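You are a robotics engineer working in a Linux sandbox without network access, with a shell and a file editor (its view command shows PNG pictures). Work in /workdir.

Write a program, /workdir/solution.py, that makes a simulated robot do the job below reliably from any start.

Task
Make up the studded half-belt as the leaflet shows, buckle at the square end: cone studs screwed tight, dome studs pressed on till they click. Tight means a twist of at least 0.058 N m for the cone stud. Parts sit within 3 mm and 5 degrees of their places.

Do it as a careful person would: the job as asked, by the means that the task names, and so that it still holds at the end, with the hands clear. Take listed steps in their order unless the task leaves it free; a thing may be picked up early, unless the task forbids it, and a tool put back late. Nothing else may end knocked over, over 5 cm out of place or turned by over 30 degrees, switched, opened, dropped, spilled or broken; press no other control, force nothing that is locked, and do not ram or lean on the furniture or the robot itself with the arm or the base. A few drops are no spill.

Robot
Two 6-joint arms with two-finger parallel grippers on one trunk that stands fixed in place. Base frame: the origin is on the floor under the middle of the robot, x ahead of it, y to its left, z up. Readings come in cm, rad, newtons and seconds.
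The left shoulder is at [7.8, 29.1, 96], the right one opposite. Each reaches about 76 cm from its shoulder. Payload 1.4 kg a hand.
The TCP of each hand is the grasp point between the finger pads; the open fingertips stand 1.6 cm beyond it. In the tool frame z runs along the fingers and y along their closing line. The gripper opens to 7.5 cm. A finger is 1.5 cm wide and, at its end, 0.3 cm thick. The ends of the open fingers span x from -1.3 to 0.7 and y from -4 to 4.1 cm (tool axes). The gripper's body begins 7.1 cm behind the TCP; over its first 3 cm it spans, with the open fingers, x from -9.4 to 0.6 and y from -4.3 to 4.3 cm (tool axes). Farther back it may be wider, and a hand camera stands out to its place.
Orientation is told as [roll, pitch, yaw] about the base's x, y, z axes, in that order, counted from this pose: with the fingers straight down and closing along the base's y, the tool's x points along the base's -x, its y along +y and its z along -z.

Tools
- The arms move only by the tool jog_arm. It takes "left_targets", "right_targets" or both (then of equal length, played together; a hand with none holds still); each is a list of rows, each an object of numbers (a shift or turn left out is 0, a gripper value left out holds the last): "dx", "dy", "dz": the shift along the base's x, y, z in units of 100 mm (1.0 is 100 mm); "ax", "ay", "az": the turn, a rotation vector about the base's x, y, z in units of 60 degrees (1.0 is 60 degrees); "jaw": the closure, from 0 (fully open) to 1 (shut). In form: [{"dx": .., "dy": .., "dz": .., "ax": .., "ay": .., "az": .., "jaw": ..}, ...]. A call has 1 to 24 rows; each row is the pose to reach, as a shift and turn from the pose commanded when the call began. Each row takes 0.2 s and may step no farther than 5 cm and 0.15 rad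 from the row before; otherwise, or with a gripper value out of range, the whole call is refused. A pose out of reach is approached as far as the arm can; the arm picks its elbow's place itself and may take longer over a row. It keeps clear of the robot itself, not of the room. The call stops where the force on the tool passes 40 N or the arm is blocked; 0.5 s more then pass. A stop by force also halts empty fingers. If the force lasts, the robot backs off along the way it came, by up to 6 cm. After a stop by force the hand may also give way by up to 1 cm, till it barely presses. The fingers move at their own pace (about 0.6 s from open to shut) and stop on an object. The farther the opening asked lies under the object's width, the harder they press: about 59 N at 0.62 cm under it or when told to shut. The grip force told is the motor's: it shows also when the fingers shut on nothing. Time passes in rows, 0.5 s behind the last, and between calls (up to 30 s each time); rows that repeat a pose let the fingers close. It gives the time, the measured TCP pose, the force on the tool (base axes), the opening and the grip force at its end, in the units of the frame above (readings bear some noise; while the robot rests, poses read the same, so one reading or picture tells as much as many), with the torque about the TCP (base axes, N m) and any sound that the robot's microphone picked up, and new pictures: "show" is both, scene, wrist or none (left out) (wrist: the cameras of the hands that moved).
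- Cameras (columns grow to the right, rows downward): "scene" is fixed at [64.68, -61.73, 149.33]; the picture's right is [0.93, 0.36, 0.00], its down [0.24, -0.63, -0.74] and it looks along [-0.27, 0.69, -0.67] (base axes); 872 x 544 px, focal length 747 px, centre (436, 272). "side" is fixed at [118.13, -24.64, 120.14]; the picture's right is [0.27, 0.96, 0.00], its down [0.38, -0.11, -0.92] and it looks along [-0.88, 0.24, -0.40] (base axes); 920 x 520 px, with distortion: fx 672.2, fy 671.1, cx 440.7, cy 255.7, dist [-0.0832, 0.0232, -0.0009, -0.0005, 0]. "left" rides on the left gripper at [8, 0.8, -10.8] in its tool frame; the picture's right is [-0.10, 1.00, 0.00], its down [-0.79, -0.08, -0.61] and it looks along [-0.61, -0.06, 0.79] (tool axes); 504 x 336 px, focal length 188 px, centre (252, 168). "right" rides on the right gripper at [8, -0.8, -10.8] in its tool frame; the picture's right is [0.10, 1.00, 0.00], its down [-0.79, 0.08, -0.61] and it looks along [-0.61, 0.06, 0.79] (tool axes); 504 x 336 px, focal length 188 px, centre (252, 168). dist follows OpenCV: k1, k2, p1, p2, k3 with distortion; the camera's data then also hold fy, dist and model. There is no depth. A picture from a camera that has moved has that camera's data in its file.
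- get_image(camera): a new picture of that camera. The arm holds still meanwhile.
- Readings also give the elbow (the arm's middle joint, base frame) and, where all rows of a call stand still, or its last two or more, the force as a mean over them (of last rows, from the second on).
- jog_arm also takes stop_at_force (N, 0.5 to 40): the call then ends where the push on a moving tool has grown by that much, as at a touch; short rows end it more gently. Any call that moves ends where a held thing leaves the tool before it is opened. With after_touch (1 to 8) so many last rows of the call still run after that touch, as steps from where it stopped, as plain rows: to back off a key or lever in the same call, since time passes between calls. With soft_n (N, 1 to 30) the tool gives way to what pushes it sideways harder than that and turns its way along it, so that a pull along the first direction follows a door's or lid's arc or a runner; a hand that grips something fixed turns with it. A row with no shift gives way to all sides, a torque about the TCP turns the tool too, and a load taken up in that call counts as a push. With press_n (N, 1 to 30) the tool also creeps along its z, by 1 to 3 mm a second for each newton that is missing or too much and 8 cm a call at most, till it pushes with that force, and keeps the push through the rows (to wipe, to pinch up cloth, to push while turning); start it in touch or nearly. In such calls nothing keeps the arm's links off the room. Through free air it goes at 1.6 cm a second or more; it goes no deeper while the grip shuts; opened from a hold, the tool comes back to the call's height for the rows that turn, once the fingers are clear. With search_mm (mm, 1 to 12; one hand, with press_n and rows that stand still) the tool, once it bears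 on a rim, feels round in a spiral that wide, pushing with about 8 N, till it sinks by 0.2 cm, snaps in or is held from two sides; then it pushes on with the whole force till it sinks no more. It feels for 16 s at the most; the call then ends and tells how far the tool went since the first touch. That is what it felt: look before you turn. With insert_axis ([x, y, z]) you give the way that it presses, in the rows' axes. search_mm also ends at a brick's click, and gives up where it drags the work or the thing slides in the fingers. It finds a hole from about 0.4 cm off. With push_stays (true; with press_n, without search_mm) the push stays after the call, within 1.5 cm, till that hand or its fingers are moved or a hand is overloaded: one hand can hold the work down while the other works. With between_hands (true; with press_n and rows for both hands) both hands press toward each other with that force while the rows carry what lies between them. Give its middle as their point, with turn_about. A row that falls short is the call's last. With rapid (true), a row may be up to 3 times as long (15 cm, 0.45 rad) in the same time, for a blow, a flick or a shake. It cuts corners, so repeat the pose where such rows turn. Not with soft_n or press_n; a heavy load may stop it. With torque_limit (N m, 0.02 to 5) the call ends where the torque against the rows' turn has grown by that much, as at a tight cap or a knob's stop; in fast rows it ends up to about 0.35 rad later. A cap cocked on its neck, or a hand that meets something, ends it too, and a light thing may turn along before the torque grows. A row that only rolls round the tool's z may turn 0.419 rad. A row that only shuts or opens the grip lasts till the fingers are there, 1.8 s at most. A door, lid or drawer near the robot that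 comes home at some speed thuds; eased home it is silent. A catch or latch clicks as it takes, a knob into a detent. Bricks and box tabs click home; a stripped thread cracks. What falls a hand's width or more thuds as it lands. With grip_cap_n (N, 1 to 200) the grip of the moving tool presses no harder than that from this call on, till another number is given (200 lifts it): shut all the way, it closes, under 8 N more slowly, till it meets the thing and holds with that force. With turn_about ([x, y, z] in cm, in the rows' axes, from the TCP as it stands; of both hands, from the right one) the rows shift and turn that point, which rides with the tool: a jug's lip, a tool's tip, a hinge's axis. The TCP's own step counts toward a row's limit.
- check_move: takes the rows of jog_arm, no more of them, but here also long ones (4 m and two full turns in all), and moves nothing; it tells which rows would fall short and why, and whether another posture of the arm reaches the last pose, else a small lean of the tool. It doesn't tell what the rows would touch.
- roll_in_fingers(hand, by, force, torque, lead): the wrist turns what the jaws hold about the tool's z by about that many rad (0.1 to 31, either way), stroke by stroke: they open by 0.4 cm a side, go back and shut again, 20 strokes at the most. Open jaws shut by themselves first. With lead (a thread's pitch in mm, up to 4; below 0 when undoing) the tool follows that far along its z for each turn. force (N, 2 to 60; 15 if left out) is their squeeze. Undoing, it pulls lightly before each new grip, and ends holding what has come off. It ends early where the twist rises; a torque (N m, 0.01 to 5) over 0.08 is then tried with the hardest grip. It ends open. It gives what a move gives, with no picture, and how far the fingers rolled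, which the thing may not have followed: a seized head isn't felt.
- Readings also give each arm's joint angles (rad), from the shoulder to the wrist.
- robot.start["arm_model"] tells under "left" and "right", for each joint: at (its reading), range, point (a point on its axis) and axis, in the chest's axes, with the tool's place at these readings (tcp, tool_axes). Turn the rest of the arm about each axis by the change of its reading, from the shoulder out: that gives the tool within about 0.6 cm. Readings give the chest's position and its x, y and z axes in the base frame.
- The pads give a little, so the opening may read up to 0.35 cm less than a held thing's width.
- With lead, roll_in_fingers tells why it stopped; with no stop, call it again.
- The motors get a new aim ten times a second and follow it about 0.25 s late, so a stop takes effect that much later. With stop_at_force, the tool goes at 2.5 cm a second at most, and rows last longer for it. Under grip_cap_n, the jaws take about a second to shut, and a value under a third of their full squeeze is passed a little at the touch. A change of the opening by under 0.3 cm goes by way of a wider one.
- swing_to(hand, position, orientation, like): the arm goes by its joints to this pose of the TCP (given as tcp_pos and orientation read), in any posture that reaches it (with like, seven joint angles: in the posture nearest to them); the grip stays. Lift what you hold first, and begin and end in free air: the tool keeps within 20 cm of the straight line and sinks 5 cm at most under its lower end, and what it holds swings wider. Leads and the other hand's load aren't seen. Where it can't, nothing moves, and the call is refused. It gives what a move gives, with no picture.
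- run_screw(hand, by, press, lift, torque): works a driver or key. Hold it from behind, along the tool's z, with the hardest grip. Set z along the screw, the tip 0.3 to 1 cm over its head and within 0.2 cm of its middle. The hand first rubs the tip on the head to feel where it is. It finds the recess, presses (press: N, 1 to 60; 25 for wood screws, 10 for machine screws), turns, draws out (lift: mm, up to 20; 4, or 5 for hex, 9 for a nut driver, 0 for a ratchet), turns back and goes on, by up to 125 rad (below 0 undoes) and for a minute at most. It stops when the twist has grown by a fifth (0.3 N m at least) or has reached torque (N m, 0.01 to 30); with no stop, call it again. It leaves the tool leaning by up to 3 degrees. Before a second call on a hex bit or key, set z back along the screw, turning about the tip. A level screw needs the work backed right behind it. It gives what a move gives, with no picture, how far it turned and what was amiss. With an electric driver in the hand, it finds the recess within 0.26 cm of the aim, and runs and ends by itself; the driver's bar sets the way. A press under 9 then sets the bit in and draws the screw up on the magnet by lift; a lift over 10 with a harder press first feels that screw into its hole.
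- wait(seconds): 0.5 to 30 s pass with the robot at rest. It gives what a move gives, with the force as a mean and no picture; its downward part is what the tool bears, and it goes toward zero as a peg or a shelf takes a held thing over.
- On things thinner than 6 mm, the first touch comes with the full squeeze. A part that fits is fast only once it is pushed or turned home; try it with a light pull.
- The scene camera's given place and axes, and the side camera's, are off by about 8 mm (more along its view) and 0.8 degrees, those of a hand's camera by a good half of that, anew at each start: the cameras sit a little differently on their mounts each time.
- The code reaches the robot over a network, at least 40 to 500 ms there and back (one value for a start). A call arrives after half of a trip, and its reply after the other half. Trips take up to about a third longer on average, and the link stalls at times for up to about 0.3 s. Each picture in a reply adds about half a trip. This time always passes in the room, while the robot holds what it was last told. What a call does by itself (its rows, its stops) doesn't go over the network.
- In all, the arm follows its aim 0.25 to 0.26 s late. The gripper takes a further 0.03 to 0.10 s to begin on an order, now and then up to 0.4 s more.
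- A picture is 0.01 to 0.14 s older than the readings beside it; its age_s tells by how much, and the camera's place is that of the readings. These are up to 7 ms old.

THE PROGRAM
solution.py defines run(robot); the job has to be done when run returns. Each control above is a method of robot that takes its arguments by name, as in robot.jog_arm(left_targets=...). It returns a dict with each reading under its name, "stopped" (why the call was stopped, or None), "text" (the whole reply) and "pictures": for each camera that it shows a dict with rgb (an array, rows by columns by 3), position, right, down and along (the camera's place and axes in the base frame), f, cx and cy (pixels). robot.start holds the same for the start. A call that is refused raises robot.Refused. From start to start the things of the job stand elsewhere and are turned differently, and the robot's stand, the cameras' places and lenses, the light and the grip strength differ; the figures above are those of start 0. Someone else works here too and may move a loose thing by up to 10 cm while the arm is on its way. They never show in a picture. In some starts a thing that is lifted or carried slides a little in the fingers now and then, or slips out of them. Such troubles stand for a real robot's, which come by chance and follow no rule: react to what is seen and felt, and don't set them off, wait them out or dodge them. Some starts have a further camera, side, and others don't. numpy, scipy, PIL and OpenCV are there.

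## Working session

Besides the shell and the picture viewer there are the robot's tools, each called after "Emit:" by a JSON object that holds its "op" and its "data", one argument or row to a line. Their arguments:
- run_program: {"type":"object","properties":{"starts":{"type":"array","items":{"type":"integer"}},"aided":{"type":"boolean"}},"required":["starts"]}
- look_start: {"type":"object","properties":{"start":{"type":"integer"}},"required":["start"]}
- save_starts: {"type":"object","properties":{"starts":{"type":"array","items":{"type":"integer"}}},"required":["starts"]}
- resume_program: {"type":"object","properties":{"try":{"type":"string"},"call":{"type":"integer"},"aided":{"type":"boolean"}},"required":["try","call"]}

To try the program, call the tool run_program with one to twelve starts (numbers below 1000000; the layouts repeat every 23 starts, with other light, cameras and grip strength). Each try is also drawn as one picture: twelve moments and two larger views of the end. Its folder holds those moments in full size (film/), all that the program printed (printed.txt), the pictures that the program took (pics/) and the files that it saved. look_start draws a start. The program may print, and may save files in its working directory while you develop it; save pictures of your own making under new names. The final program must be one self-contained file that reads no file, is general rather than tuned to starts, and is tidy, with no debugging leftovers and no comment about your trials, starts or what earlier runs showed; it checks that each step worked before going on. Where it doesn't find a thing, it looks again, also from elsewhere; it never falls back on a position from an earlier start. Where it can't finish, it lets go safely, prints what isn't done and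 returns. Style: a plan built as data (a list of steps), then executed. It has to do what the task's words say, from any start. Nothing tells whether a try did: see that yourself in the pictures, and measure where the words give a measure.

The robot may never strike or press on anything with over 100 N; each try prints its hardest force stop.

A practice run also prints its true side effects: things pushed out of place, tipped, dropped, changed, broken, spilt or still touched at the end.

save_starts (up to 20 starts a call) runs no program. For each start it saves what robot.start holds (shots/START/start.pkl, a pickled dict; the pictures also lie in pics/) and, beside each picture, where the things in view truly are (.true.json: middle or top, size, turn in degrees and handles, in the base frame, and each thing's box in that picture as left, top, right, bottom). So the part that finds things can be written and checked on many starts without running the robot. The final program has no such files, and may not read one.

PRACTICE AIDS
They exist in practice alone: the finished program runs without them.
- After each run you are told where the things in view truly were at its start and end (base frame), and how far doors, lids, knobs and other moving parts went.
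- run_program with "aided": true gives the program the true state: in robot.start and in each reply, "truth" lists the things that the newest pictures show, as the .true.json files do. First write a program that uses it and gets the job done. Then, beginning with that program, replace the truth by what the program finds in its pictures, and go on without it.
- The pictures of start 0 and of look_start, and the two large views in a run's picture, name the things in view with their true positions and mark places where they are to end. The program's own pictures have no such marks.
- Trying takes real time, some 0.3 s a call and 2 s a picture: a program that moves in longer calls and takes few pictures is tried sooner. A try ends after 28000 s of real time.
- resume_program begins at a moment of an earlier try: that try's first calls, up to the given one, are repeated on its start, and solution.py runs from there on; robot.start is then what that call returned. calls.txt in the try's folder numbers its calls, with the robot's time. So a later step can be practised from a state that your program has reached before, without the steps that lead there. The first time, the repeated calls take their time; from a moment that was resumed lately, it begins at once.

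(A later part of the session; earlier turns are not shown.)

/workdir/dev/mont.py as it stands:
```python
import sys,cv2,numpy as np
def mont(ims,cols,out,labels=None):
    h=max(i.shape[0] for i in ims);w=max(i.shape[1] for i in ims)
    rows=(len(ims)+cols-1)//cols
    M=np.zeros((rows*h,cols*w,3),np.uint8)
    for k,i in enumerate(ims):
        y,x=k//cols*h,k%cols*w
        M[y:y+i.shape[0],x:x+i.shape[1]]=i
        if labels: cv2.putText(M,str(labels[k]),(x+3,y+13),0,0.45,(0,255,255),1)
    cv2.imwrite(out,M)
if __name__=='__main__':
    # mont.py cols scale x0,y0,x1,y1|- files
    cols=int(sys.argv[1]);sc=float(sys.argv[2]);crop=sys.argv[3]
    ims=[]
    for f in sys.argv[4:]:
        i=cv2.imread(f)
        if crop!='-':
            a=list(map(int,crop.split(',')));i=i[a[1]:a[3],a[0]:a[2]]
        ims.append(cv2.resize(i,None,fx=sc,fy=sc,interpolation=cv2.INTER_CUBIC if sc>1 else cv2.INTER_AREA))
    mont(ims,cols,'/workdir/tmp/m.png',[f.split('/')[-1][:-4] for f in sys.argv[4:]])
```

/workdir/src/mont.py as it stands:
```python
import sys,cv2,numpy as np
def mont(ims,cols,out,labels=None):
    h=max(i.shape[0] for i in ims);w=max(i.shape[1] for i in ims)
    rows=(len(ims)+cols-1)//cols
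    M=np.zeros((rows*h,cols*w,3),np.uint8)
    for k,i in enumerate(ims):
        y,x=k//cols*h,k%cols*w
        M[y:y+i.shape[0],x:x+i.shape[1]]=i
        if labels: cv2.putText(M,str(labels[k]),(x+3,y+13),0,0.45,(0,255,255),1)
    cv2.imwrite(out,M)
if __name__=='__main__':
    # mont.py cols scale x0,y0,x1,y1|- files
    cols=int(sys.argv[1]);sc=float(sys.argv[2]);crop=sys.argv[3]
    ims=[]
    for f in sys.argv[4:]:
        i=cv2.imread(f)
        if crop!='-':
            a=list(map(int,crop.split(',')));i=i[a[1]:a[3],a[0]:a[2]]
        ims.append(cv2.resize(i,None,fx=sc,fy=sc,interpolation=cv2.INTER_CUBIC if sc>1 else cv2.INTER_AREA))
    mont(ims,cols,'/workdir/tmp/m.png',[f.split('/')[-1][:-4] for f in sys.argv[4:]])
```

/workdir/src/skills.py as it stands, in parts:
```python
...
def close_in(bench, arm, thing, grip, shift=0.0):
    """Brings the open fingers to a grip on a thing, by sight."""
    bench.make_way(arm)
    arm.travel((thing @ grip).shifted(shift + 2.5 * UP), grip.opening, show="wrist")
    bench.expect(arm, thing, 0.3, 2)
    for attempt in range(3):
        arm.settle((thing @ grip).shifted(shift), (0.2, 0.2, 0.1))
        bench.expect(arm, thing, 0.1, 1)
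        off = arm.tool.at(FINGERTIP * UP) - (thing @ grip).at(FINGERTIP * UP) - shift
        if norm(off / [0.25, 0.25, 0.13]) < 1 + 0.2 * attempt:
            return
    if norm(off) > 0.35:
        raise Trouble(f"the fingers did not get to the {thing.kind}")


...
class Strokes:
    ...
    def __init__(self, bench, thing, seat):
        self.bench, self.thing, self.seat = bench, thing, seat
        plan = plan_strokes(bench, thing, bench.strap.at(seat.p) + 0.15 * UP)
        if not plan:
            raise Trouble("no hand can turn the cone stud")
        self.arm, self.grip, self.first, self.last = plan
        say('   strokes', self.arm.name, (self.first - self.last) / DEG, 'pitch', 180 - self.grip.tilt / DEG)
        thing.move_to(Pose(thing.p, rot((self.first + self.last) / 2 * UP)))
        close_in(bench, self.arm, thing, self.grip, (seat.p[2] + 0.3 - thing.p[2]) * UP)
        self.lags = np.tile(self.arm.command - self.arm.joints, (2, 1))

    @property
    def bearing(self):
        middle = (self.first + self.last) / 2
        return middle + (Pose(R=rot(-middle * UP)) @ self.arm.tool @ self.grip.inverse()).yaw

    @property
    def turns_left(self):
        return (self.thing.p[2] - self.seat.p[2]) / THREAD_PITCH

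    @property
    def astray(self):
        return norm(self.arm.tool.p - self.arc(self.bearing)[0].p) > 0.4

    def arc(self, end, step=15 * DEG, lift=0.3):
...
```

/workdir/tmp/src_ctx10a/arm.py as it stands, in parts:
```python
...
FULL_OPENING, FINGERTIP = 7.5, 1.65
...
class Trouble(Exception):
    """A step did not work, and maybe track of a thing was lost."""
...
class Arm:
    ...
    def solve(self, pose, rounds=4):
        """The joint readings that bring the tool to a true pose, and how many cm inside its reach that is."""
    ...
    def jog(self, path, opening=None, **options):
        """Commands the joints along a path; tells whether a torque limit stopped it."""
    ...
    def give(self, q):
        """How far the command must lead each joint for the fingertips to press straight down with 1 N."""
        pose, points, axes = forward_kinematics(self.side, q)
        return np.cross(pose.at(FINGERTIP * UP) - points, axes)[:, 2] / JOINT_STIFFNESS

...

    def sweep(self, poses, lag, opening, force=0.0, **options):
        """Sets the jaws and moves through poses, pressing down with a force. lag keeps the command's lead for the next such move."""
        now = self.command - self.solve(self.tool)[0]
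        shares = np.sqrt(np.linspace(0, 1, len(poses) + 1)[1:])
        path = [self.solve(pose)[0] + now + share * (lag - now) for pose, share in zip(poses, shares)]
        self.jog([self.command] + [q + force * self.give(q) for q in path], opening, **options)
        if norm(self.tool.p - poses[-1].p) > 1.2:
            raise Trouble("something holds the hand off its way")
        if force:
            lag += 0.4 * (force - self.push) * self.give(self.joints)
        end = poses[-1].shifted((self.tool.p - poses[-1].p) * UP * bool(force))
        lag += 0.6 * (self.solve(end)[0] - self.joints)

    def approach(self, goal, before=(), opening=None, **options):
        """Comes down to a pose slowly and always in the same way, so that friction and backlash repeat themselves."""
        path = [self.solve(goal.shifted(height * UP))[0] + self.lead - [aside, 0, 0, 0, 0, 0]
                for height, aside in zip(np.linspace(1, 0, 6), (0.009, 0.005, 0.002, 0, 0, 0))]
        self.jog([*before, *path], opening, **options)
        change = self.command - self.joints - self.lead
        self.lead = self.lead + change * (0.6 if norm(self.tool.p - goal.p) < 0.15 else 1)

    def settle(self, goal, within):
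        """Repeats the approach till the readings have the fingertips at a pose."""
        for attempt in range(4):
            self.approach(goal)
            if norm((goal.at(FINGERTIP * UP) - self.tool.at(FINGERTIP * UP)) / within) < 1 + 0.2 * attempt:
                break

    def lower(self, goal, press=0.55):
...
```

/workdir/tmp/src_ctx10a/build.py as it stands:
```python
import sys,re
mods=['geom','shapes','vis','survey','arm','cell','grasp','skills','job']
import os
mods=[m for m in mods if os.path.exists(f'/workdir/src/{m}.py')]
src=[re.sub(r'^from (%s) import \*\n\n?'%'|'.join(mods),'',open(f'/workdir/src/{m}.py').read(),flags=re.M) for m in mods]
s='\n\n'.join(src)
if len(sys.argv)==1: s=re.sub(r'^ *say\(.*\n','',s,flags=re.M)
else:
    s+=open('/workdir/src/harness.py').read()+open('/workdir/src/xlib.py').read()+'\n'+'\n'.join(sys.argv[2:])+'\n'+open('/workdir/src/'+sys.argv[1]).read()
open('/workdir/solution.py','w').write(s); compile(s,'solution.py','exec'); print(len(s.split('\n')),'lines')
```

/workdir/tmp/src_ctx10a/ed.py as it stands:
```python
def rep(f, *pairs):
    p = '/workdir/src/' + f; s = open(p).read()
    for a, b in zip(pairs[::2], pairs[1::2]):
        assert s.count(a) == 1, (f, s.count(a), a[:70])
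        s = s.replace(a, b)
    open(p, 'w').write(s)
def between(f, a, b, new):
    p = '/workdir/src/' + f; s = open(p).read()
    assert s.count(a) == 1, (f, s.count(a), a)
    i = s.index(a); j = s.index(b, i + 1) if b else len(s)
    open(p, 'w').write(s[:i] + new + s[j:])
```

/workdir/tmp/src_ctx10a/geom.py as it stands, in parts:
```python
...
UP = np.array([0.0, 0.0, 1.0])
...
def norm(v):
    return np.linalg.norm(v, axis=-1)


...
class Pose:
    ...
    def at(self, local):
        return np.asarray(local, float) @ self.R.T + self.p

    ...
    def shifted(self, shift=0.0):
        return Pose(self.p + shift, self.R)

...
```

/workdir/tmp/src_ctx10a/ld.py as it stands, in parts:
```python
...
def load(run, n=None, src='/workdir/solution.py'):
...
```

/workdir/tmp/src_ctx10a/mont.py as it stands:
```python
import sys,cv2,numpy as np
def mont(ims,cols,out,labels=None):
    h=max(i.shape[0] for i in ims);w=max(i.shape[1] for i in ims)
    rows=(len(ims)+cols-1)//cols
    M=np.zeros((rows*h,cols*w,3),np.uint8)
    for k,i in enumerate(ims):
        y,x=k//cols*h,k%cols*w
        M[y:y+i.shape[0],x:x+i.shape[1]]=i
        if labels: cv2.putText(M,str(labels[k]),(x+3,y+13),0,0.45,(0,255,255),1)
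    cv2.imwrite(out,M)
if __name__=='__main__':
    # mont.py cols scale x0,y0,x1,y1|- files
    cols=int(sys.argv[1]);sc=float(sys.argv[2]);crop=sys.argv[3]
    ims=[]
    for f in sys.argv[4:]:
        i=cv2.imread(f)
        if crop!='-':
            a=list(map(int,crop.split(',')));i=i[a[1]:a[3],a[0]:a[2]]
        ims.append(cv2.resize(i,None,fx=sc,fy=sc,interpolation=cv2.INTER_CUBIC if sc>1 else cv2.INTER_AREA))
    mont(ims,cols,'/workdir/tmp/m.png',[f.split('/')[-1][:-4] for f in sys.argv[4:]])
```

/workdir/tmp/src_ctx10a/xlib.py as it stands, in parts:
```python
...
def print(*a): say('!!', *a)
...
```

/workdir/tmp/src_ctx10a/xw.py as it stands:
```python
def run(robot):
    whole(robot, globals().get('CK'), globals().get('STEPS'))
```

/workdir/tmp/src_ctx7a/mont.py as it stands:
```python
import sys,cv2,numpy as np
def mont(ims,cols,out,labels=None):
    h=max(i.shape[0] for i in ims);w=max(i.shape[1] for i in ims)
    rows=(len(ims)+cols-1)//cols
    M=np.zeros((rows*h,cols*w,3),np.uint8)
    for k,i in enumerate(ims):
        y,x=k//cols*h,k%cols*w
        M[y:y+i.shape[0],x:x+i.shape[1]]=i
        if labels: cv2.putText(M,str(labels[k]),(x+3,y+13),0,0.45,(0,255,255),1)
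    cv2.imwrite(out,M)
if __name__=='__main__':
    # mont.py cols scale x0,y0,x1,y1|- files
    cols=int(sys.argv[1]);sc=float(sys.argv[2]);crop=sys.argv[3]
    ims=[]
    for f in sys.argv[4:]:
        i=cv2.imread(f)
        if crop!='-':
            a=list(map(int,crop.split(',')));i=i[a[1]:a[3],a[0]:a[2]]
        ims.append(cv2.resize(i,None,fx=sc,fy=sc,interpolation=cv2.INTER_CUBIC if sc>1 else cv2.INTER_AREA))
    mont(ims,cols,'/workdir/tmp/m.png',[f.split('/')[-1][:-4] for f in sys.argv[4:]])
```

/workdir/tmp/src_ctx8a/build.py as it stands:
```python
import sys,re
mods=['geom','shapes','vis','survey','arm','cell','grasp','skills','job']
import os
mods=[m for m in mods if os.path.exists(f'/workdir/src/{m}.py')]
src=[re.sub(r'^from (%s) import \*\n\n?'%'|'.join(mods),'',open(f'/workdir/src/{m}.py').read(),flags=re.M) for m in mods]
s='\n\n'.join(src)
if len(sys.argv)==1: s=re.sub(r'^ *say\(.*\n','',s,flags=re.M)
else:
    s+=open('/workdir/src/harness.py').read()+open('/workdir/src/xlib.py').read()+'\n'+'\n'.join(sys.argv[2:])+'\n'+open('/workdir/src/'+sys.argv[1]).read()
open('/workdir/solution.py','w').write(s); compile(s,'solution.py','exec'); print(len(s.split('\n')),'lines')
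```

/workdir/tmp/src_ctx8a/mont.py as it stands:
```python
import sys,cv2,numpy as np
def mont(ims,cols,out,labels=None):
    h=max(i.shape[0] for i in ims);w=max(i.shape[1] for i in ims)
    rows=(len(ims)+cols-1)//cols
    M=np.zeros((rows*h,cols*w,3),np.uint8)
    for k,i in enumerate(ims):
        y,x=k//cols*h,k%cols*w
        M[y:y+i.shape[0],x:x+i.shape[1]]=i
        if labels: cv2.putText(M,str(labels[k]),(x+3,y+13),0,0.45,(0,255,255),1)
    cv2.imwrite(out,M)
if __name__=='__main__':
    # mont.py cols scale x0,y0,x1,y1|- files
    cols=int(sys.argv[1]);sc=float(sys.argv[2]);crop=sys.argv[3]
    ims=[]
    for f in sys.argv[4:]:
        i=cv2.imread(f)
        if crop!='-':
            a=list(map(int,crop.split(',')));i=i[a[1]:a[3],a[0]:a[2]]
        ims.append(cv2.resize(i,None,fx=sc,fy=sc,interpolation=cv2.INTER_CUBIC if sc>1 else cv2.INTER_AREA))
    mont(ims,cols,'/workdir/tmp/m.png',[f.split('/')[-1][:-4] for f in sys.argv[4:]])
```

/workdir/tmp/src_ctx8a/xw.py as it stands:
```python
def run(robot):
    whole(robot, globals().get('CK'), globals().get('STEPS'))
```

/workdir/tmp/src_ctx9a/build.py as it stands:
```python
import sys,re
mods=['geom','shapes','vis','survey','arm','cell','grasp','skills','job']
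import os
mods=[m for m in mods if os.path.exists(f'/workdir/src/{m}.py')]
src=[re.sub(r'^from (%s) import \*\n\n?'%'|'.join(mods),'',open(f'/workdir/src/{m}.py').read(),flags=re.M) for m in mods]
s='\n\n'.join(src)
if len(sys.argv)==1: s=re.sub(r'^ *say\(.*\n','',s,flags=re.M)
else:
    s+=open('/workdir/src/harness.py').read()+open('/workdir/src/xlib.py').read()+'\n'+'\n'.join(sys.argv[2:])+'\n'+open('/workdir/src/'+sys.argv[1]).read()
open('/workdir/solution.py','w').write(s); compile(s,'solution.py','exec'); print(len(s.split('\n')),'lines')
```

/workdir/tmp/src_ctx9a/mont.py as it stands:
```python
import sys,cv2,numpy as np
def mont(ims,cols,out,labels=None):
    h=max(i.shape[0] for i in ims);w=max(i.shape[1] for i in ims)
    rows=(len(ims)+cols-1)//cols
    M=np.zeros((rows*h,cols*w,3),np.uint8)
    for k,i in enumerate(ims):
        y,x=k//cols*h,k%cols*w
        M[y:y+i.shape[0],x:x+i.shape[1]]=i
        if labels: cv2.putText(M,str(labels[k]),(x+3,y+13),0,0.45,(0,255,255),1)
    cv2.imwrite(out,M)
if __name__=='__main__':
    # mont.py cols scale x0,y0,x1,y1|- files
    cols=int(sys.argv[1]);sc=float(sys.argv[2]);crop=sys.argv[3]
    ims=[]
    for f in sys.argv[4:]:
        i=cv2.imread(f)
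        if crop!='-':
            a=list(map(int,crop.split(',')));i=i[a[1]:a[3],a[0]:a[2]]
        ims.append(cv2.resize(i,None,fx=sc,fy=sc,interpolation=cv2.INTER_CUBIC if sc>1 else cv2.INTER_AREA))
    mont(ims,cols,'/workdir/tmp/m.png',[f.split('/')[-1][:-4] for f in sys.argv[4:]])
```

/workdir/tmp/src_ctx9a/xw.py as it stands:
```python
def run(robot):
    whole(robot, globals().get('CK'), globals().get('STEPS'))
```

```bash
cd /workdir/src; export OPENBLAS_NUM_THREADS=1; python - <<'E'
import pickle,numpy as np
np.set_printoptions(precision=2,suppress=True,linewidth=200)
for run,ns in (('053_start259',range(311,315)),('053_start260',range(304,307)),('053_start271',range(58,64))):
    log=pickle.load(open(f'/workdir/runs/{run}/log.pkl','rb'))[0]
    for n,name,kw,r in log:
        if n in ns and name=='jog_arm':
            rows=kw['left_targets']
            print(n,len(rows),np.array(list(rows[0].values())),{k:v for k,v in kw.items() if k!='left_targets'},np.array(r['left_joint angles']),r['left_tcp_pos'],r['left_wrist_force'],r['left_grip_width'])
            t=[l for l in r['text'].split('\n') if 'reach' in l or 'stopped' in l]
            if t: print('   ',t[0][:500])
E
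python mont.py 3 0.5 - ../runs/053_start271/v/057l.jpg ../runs/053_start271/v/059l.jpg ../runs/053_start271/v/061l.jpg
```

```text
311 17 [0.   0.   0.   0.   0.   0.   0.86] {'rapid': True, 'show': 'none'} [ 0.38  1.2   0.    0.88  0.57  0.87 -0.96] [58.22, 0.79, 78.05] [-7.2, 0.9, 1.4] 1.26
312 17 [0.   0.   0.   0.   0.   0.   0.66] {'rapid': True, 'grip_cap_n': 200, 'show': 'none'} [0.67 1.22 0.   0.8  0.65 2.26 0.95] [57.41, -0.43, 78.4] [-5.9, 7.5, 2.1] 2.53
313 17 [0.   0.   0.   0.   0.   0.   0.86] {'rapid': True, 'show': 'none'} [ 0.38  1.19  0.    0.89  0.56  0.86 -0.96] [58.23, 0.72, 78.37] [-1.2, -1.7, 2.7] 1.28
314 18 [0.   0.   0.   0.   0.   0.   0.66] {'rapid': True, 'grip_cap_n': 200, 'show': 'none'} [ 0.38  1.19  0.    0.9   0.56  0.86 -0.95] [58.16, 0.76, 78.24] [4.7, -2.1, -0.5] 2.58
    left hand out of reach, approached as far as the arm can: row 1 (row 1: the arm can't take that pose from this posture; short by 0.0 cm and 0.052 rad)
304 16 [0.   0.   0.   0.   0.   0.   0.66] {'rapid': True, 'grip_cap_n': 200, 'show': 'wrist'} [0.66 1.17 0.   0.9  0.55 2.27 0.97] [58.05, -0.03, 79.03] [-7.3, 7.6, 1.4] 2.58
305 15 [0.   0.   0.   0.   0.   0.   0.86] {'rapid': True, 'show': 'none'} [ 0.36  1.2   0.    0.87  0.57  0.88 -0.93] [59.01, 1.53, 78.53] [-7.2, 0.7, 1.9] 1.26
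306 16 [0.   0.   0.   0.   0.   0.   0.66] {'rapid': True, 'grip_cap_n': 200, 'show': 'none'} [ 0.36  1.19  0.    0.87  0.56  0.88 -0.93] [59.07, 1.46, 78.51] [7.4, -2.1, -0.2] 2.55
    left hand out of reach, approached as far as the arm can: row 1 (row 1: the arm can't take that pose from this posture; short by 0.0 cm and 0.052 rad)
58 6 [ 0.02  0.01 -0.14 -0.   -0.    0.02] {'show': 'none'} [ 0.51  0.39  0.    2.54 -0.46  1.91  0.34] [38.26, 16.81, 76.84] [-5.9, 3.1, 13.5] 4.82
60 6 [0.01 0.03 0.09 0.   0.   0.01] {'show': 'none'} [ 0.51  0.38  0.    2.54 -0.45  1.91  0.34] [38.12, 16.83, 76.79] [-9.4, 4.6, 21.4] 4.8
62 1 [0. 0. 0. 0. 0. 0. 1.] {'grip_cap_n': 25, 'show': 'none'} [ 0.51  0.38  0.    2.54 -0.46  1.91  0.34] [38.19, 16.79, 76.93] [-0.4, 0.2, 5.2] 4.04
    stopped in row 1 (left hand): the force on the tool passed its limit at 40 N (the readings are from after the stop); the commanded pose is now the measured one
63 1 [ 0.    0.    0.03  0.   -0.   -0.  ] {'show': 'none'} [ 0.51  0.38  0.    2.54 -0.46  1.91  0.34] [38.23, 16.82, 76.97] [0.1, -0.1, -2.7] 4.04
```

View /workdir/tmp/m.png

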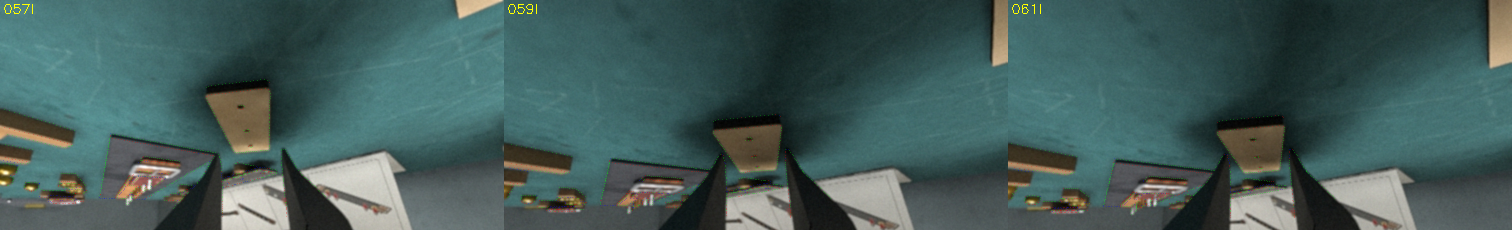

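```bash
cd /workdir/src; export OPENBLAS_NUM_THREADS=1; cat cmd.py; python cmd.py 053_start259 left 296 314 | cut -c1-170;  python cmd.py 053_start260 left 280 306 | cut -c1-170 | awk 'NR%2==0'
```

```text
import sys; sys.path.insert(0,'/workdir/src')
from geom import *
import pickle
np.set_printoptions(precision=3, suppress=True, linewidth=200)
run,name,a,b=sys.argv[1],sys.argv[2],int(sys.argv[3]),int(sys.argv[4]); side=1 if name=='left' else -1
log,looks=pickle.load(open(f'/workdir/runs/{run}/log.pkl','rb'))
def rp(r): return Pose(r[name+'_tcp_pos'],Rotation.from_euler('xyz',r[name+'_orientation']).as_matrix()@DOWN)
cmd=None
for n,nm,kw,r in log:
    if nm!='jog_arm': continue
    if name+'_targets' not in kw:
        if cmd is None: cmd=rp(r)
        continue
    if cmd is None: cmd=rp(r); continue
    w=kw[name+'_targets'][-1]
    cmd=Pose(cmd.p+10*np.array([w['dx'],w['dy'],w['dz']]),rot(np.array([w['ax'],w['ay'],w['az']])*np.pi/3)@cmd.R)
    if r['stopped']: cmd=rp(r)
    if a<=n<=b: print(n,(cmd-rp(r)),inverse_kinematics(side,cmd)[0],inverse_kinematics(side,cmd)[0]-np.delete(r[name+'_joint angles'],2), r[name+'_wrist_force'])
296 [ 0.114  0.028  0.066 -0.001 -0.004 -0.006] [ 0.524  0.932  1.445 -0.084  1.57  -0.018] [-0.001  0.002 -0.002 -0.002 -0.004 -0.006] [0.0, 0.2, 1.9]
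297 [ 0.146 -0.073  0.214 -0.003 -0.01  -0.005] [ 0.525  0.938  1.446 -0.092  1.568 -0.019] [ 0.    -0.003  0.001 -0.006 -0.003 -0.005] [-2.7, 0.7, 1.3]
298 [ 0.139 -0.095  0.212  0.004 -0.006 -0.004] [ 0.527  0.936  1.448 -0.097  1.572 -0.018] [ 0.     0.001 -0.008  0.006  0.001 -0.008] [-3.6, 2.3, 1.1]
300 [ 0.069  0.074  0.232  0.01  -0.003  0.007] [0.672 1.227 0.786 0.664 2.269 0.928] [ 0.002  0.009 -0.026  0.023  0.011  0.003] [-7.0, 7.7, 1.5]
301 [-0.223  0.251 -0.205  0.006  0.013 -0.006] [ 0.376  1.205  0.848  0.612  0.868 -0.962] [-0.003  0.006 -0.012  0.027 -0.005 -0.011] [0.5, -0.8, 2.3]
302 [ 0.082  0.091  0.152  0.007 -0.001  0.002] [0.669 1.236 0.77  0.674 2.272 0.94 ] [ 0.001  0.006 -0.017  0.014  0.005 -0.002] [-6.3, 5.4, 0.6]
303 [-0.369  0.336 -0.222  0.013  0.024 -0.004] [ 0.375  1.206  0.849  0.616  0.866 -0.966] [-0.002  0.01  -0.024  0.047  0.    -0.011] [-7.4, 1.7, 2.0]
304 [-0.038  0.241  0.102  0.008 -0.005  0.006] [0.667 1.234 0.775 0.669 2.269 0.94 ] [ 0.    -0.005  0.007  0.001  0.012  0.003] [-6.9, 5.9, 1.1]
305 [-0.347  0.33  -0.201  0.007  0.025 -0.001] [ 0.374  1.209  0.844  0.628  0.868 -0.967] [-0.005  0.006 -0.015  0.036 -0.005 -0.004] [-7.6, 1.9, 2.2]
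306 [ 0.14   0.11   0.308  0.006 -0.003  0.003] [0.667 1.225 0.796 0.657 2.271 0.941] [-0.001  0.003 -0.019  0.016  0.006 -0.001] [7.3, -6.2, -1.3]
307 [-0.38   0.343 -0.322  0.011  0.026  0.002] [ 0.373  1.214  0.848  0.62   0.866 -0.964] [-0.004  0.008 -0.012  0.034  0.    -0.002] [-8.5, 0.6, 0.5]
308 [ 0.083  0.042  0.161  0.012 -0.003  0.007] [0.666 1.228 0.787 0.662 2.269 0.94 ] [ 0.001  0.013 -0.03   0.025  0.014  0.005] [-6.3, 6.5, 0.9]
309 [-0.579  0.638 -0.56   0.028  0.029  0.   ] [ 0.372  1.205  0.863  0.619  0.869 -0.962] [-0.003  0.006 -0.008  0.047  0.012 -0.013] [-7.9, 0.8, 4.2]
310 [ 0.005  0.068  0.272  0.009 -0.005  0.004] [0.667 1.225 0.794 0.661 2.271 0.944] [ 0.002 -0.004  0.     0.005  0.011 -0.   ] [-7.0, 7.4, 0.8]
311 [-0.558  0.564 -0.402  0.02   0.033 -0.001] [ 0.372  1.204  0.868  0.62   0.874 -0.967] [-0.003  0.008 -0.013  0.048  0.003 -0.007] [-7.2, 0.9, 1.4]
312 [-0.002  0.102  0.149  0.013 -0.006 -0.001] [0.667 1.22  0.804 0.655 2.271 0.943] [ 0.002 -0.002  0.001  0.001  0.013 -0.006] [-5.9, 7.5, 2.1]
313 [-0.647  0.695 -0.69   0.029  0.04  -0.001] [ 0.372  1.204  0.865  0.628  0.874 -0.968] [-0.003  0.015 -0.025  0.064  0.01  -0.012] [-1.2, -1.7, 2.7]
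314 [-0.777 -1.07   0.254 -0.072  0.068  1.923] [0.668 1.217 0.813 0.646 2.272 0.938] [ 0.293  0.03  -0.084  0.087  1.41   1.893] [4.7, -2.1, -0.5]
281 [-0.2    0.26  -0.791  0.019  0.014  0.001] [ 0.369  1.193  0.902  0.541  0.884 -0.916] [ 0.001  0.018 -0.016  0.021  0.011 -0.008] [-8.3, 3.6, 2.8]
283 [-0.391  0.284 -0.856  0.021  0.02   0.005] [ 0.367  1.194  0.892  0.562  0.889 -0.922] [ 0.     0.012 -0.003  0.016  0.013 -0.   ] [-7.7, 1.9, 2.8]
285 [-0.401  0.236 -0.888  0.021  0.028 -0.   ] [ 0.367  1.19   0.898  0.566  0.892 -0.921] [ 0.     0.022 -0.024  0.037  0.009 -0.005] [-8.3, 0.9, 2.5]
287 [-0.552  0.421 -1.022  0.027  0.034  0.007] [ 0.367  1.198  0.885  0.581  0.89  -0.923] [ 0.     0.02  -0.017  0.04   0.014 -0.   ] [-8.1, 2.1, 3.0]
289 [-0.479  0.317 -0.956  0.028  0.03   0.004] [ 0.366  1.206  0.867  0.596  0.893 -0.922] [ 0.003  0.021 -0.023  0.039  0.017 -0.   ] [-8.1, 1.7, 4.1]
291 [-0.547  0.275 -0.973  0.028  0.031  0.009] [ 0.366  1.209  0.862  0.599  0.894 -0.924] [ 0.003  0.017 -0.009  0.028  0.02   0.005] [-7.4, 2.0, 3.0]
293 [-0.605  0.426 -0.979  0.031  0.03   0.013] [ 0.368  1.206  0.87   0.592  0.897 -0.919] [0.003 0.009 0.004 0.023 0.023 0.006] [-6.8, 1.3, 3.1]
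295 [-0.613  0.347 -1.118  0.027  0.036  0.01 ] [ 0.368  1.2    0.883  0.584  0.901 -0.917] [ 0.003  0.017 -0.009  0.031  0.018  0.005] [-7.0, 1.9, 3.1]
297 [-0.614  0.32  -1.113  0.036  0.032  0.009] [ 0.365  1.208  0.866  0.597  0.897 -0.919] [ 0.004  0.018 -0.01   0.035  0.026  0.003] [-8.1, 2.0, 4.4]
299 [-0.63   0.425 -1.081  0.032  0.037  0.008] [ 0.367  1.208  0.862  0.601  0.901 -0.92 ] [ 0.002  0.018 -0.011  0.037  0.02   0.003] [-9.6, 2.7, 6.4]
301 [-0.615  0.405 -1.023  0.035  0.035  0.01 ] [ 0.366  1.21   0.859  0.601  0.897 -0.922] [ 0.003  0.018 -0.014  0.039  0.024  0.003] [-7.7, 1.4, 3.2]
303 [-0.604  0.441 -1.046  0.031  0.037  0.006] [ 0.366  1.21   0.859  0.604  0.901 -0.922] [ 0.001  0.023 -0.024  0.047  0.016 -0.002] [-7.2, 1.7, 2.7]
305 [-0.672  0.439 -0.982  0.032  0.042  0.009] [ 0.363  1.215  0.847  0.618  0.897 -0.926] [ 0.002  0.019 -0.019  0.049  0.017  0.004] [-7.2, 0.7, 1.9]
```

```bash
cd /workdir/src; export OPENBLAS_NUM_THREADS=1; grep -h "out of reach" ../runs/04[3-9]*/out.txt ../runs/05*/out.txt -c | tr '\n' ' '; python - <<'E'
import pickle,glob,numpy as np
np.set_printoptions(precision=2,suppress=True,linewidth=200)
F=[]
for d in sorted(glob.glob('/workdir/runs/05[1-4]*/log.pkl')):
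    for n,name,kw,r in pickle.load(open(d,'rb'))[0]:
        if name=='jog_arm':
            a=[k for k in kw if k.endswith('_targets')][0][:-8]
            if len(kw[a+'_targets'])==6 and len(kw)==2:
                f=r[a+'_wrist_force'][2]; F.append(f)
                if f>7: print(d[14:-8],n,f,r[a+'_grip_width'],r[a+'_joint angles'][3],r[a+'_tcp_pos'])
print(len(F),np.percentile(F,[1,10,50,90,97,99]))
E
```

```text
0 0 0 0 0 0 0 0 0 0 0 0 0 1 0 0 0 0 0 0 0 0 0 0 0 0 0 0 0 0 0 0 0 0 0 0 0 0 0 0 0 0 0 1 1 0 0 0 0 0 0 0 0 0 0 0 0 051_start239 439 10.2 2.52 1.286 [33.65, -6.67, 75.85]
051_start239 441 9.2 2.52 1.274 [33.58, -6.59, 75.83]
051_start239 442 11.3 2.52 1.281 [33.58, -6.57, 75.83]
051_start239 443 13.7 2.52 1.279 [33.56, -6.58, 75.8]
051_start240 625 10.0 2.75 1.541 [30.07, -2.08, 75.72]
051_start240 626 14.0 2.75 1.534 [30.08, -2.19, 75.73]
051_start240 627 14.9 2.75 1.543 [30.08, -2.19, 75.67]
051_start240 628 18.9 2.73 1.541 [30.07, -2.17, 75.63]
051_start240 630 23.6 2.73 1.532 [30.06, -2.16, 75.59]
051_start240 631 29.6 2.73 1.538 [30.03, -2.13, 75.48]
051_start240 632 28.7 2.73 1.545 [29.97, -2.05, 75.31]
052_start231 57 8.2 4.94 2.337 [33.37, 4.63, 77.08]
052_start253 376 8.3 2.57 1.852 [30.18, 2.54, 75.71]
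052_start253 377 11.4 2.57 1.859 [30.06, 2.49, 75.66]
053_start271 58 13.5 4.82 2.539 [38.26, 16.81, 76.84]
053_start271 60 21.4 4.8 2.538 [38.12, 16.83, 76.79]
053_start271 71 10.9 4.88 2.655 [37.95, 16.78, 77.01]
1987 [-1.   0.3  1.4  2.4  4.2  6.9]
```

```bash
cd /workdir/src; export OPENBLAS_NUM_THREADS=1; python - <<'E'
from ed import *
between('arm.py','    def sweep(','    def approach(','''    def sweep(self, poses, lag, opening, force=0.0, **options):
        """Sets the jaws and moves through poses, pressing down with a force.

        lag learns, for the next such move, how far the command must lead the joints and the force at its end.
        """
        now = self.command - self.solve(self.tool)[0]
        shares = np.sqrt(np.linspace(0, 1, len(poses) + 1)[1:])
        path = [self.solve(pose)[0] + now + share * (lag[:6] - now) for pose, share in zip(poses, shares)]
        path = [q + (force + share * lag[6]) * self.give(q) for q, share in zip(path, shares)]
        self.jog([self.command] + path, opening, **options)
        if norm(self.tool.p - poses[-1].p) > 1.2:
            raise Trouble("something holds the hand off its way")
        end = poses[-1]
        if force:
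            lag[:6], lag[6] = 0.75 * lag[:6], np.clip(lag[6] + 0.4 * (force - self.push), -8, 8)
            end = end.shifted((self.tool.p - end.p) * UP)
        lag[:6] += 0.6 * (self.solve(end)[0] - self.joints)

''')
rep('arm.py','''        change = self.command - self.joints - self.lead
        self.lead = self.lead + change * (0.6 if norm(self.tool.p - goal.p) < 0.15 else 1)
''','''        if not self.touching:
            change = self.command - self.joints - self.lead
            self.lead = self.lead + change * (0.6 if norm(self.tool.p - goal.p) < 0.15 else 1)
''','''        """Repeats the approach till the readings have the fingertips at a pose."""
        for attempt in range(4):
            self.approach(goal)
            if norm((goal.at(FINGERTIP * UP) - self.tool.at(FINGERTIP * UP)) / within) < 1 + 0.2 * attempt:
                break
''','''        """Repeats the approach till the readings have the fingertips at a pose, or on something in their way."""
        for attempt in range(4):
            self.approach(goal)
            if self.touching or norm(self.tips_off(goal) / within) < 1 + 0.2 * attempt:
                break

    def tips_off(self, goal):
        return self.tool.at(FINGERTIP * UP) - goal.at(FINGERTIP * UP)
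''','''    @property
    def root(self):''','''    @property
    def touching(self):
        return self.push > 7.5

    @property
    def root(self):''')
between('skills.py','''        off = arm.tool.at(FINGERTIP''','''        if norm(off / [0.25''','''        if arm.touching:
            shift = shift + np.clip(arm.tips_off((thing @ grip).shifted(shift))[2] + 0.08, 0.08, 0.3) * UP
        off = arm.tips_off((thing @ grip).shifted(shift))
''')
rep('skills.py','''        if norm(off / [0.25, 0.25, 0.13]) < 1 + 0.2 * attempt:
            return
    if norm(off) > 0.35:''','''        if not arm.touching and norm(off / [0.25, 0.25, 0.13]) < 1 + 0.2 * attempt:
            return
    if arm.touching or norm(off) > 0.35:''','''    for attempt in range(3):
        arm.settle((thing @ grip)''','''    for attempt in range(4):
        arm.settle((thing @ grip)''','''np.tile(self.arm.command - self.arm.joints, (2, 1))''','''np.tile([*self.arm.command - self.arm.joints, 0], (2, 1))''')
E
sed -n 8,32p skills.py; sh ../lg.sh 053_start261 438 450 150;  sh ../lg.sh 053_start259 76 100 150
```

```text
def close_in(bench, arm, thing, grip, shift=0.0):
    """Brings the open fingers to a grip on a thing, by sight."""
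    bench.make_way(arm)
    arm.travel((thing @ grip).shifted(shift + 2.5 * UP), grip.opening, show="wrist")
    bench.expect(arm, thing, 0.3, 2)
    for attempt in range(4):
        arm.settle((thing @ grip).shifted(shift), (0.2, 0.2, 0.1))
        bench.expect(arm, thing, 0.1, 1)
        if arm.touching:
            shift = shift + np.clip(arm.tips_off((thing @ grip).shifted(shift))[2] + 0.08, 0.08, 0.3) * UP
        off = arm.tips_off((thing @ grip).shifted(shift))
        if not arm.touching and norm(off / [0.25, 0.25, 0.13]) < 1 + 0.2 * attempt:
            return
    if arm.touching or norm(off) > 0.35:
        raise Trouble(f"the fingers did not get to the {thing.kind}")


def close_on(arm, thing, grip, force):
    arm.set_jaws(0, force)
    if abs(arm.opening - grip.width + 0.1) > 0.35:
        arm.set_jaws(grip.opening)
        raise Trouble(f"the fingers did not close on the {thing.kind}")

#439 l [-.01 -.05 -.07] .2 M.96
seat dome stud .93 [0 -.01 .04] .0 strap [-.14 .66 0] -1.52 [[-.12 -.03 .03] foot 1.8 tilt 0 yaw 42.0]
== dome stud .0 #439 t=1165.5 real=1908
take Grip left cost .0 pitch 10 roll 0 at [0 0 .63] from [-3.05 -16.15 0] to [-.14 .66 2.88] spare 9.2 5.7
#440 l [0 .05 .05] .1 M.86 dome stud:.0
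!! Trouble: the dome stud is not where it should be
== dome stud .0 #444 t=None real=1929
#446 r [.02 .08 .07] .2 M.89
#447 r [0 0 .02] .2 M.97
examined [np.float64(.96)] [3.11 -17.16 .04] .0 [[-.11 .02 -.04] foot .0 tilt 0 yaw -29.0]
take Grip right cost .1 pitch 18 roll 0 at [0 0 .63] from [3.11 -17.16 0] to [-.19 .69 2.88] spare 9.1 2.1
#448 r [-.02 -.03 .06] .1 M.93
#450 r [.01 -.02 -.03] .1 M.96
#76 l [-.01 -.03 -.12] .1 M.86
seat filler strip .95 [0 0 0] .0 strap [.02 -.03 0] .08 [[-.11 -.11 .02] foot .8 tilt 0 yaw -45.0]
== ring tab 9.1 #76 t=180.3 real=234
take Grip left cost 4.9 pitch 46 roll 0 at [1. 0 .6] from [17.07 -13.47 1.17] to [9.12 -.02 1.93] spare 1.5 6.8
#77 l [-.06 0 -.09] .4 M.86
#79 l [.04 -.01 -.01] .0 M.81
got #81 F[5.2 -4.8 -2.4] w3.5 g22.3
#82 stopped in row 8 (left hand): the held thing left the tool; the commanded pose is now the measured one
!! Trouble: the ring tab slipped out of the fingers
== ring tab 9.1 #84 t=None real=293
#85 r [-.04 -.05 -.06] .2 M.92
#86 r [-.07 .05 -.03] .2 M.85
examined [np.float64(.89)] [16.26 -12.66 1.17] .29 [[-.07 -.01 .03] foot 1.2 tilt 0 yaw 139.0]
take Grip left cost 8.6 pitch 42 roll 0 at [2.7 0 .6] from [16.26 -12.66 1.18] to [9.13 .03 1.93] spare 2.4 6.9
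#89 l [.01 .06 .09] .1 M.86
#92 l [-.04 -.02 -.12] .1 M.84
#94 l [-.02 .02 .04] .1 M.84
got #96 F[-3.5 2.8 -1.1] w3.54 g22.9
#97 l [.03 -.04 .04] .3 M.86 held [-.03 0 .01] m=.70 [[-.03 -.04 -.02] foot 3.8 tilt 1 yaw 135.0]
#100 l [-.01 -.01 -.01] .1 M.92 held [-.01 0 .02] m=.69 [[.01 -.04 -.01] foot 3.1 tilt 0 yaw 135.0]
```

```bash
cd /workdir; grep -E "slipped out" runs/*/out.txt | cut -c6-100; grep -lE "^== dome stud -3.4" runs/*/out.txt | sed 's/.*start//;s/\/.*//' | sort -un | wc -l; cd src; python build.py xw.py
```

```text
020_start6/out.txt:!! Trouble: the buckle tab slipped out of the fingers
030_start28/out.txt:!! Trouble: the buckle tab slipped out of the fingers
046_start219/out.txt:!! Trouble: the face strap slipped out of the fingers
051_start234/out.txt:!! Trouble: the face strap slipped out of the fingers
053_start259/out.txt:!! Trouble: the ring tab slipped out of the fingers
43
1988 lines
```

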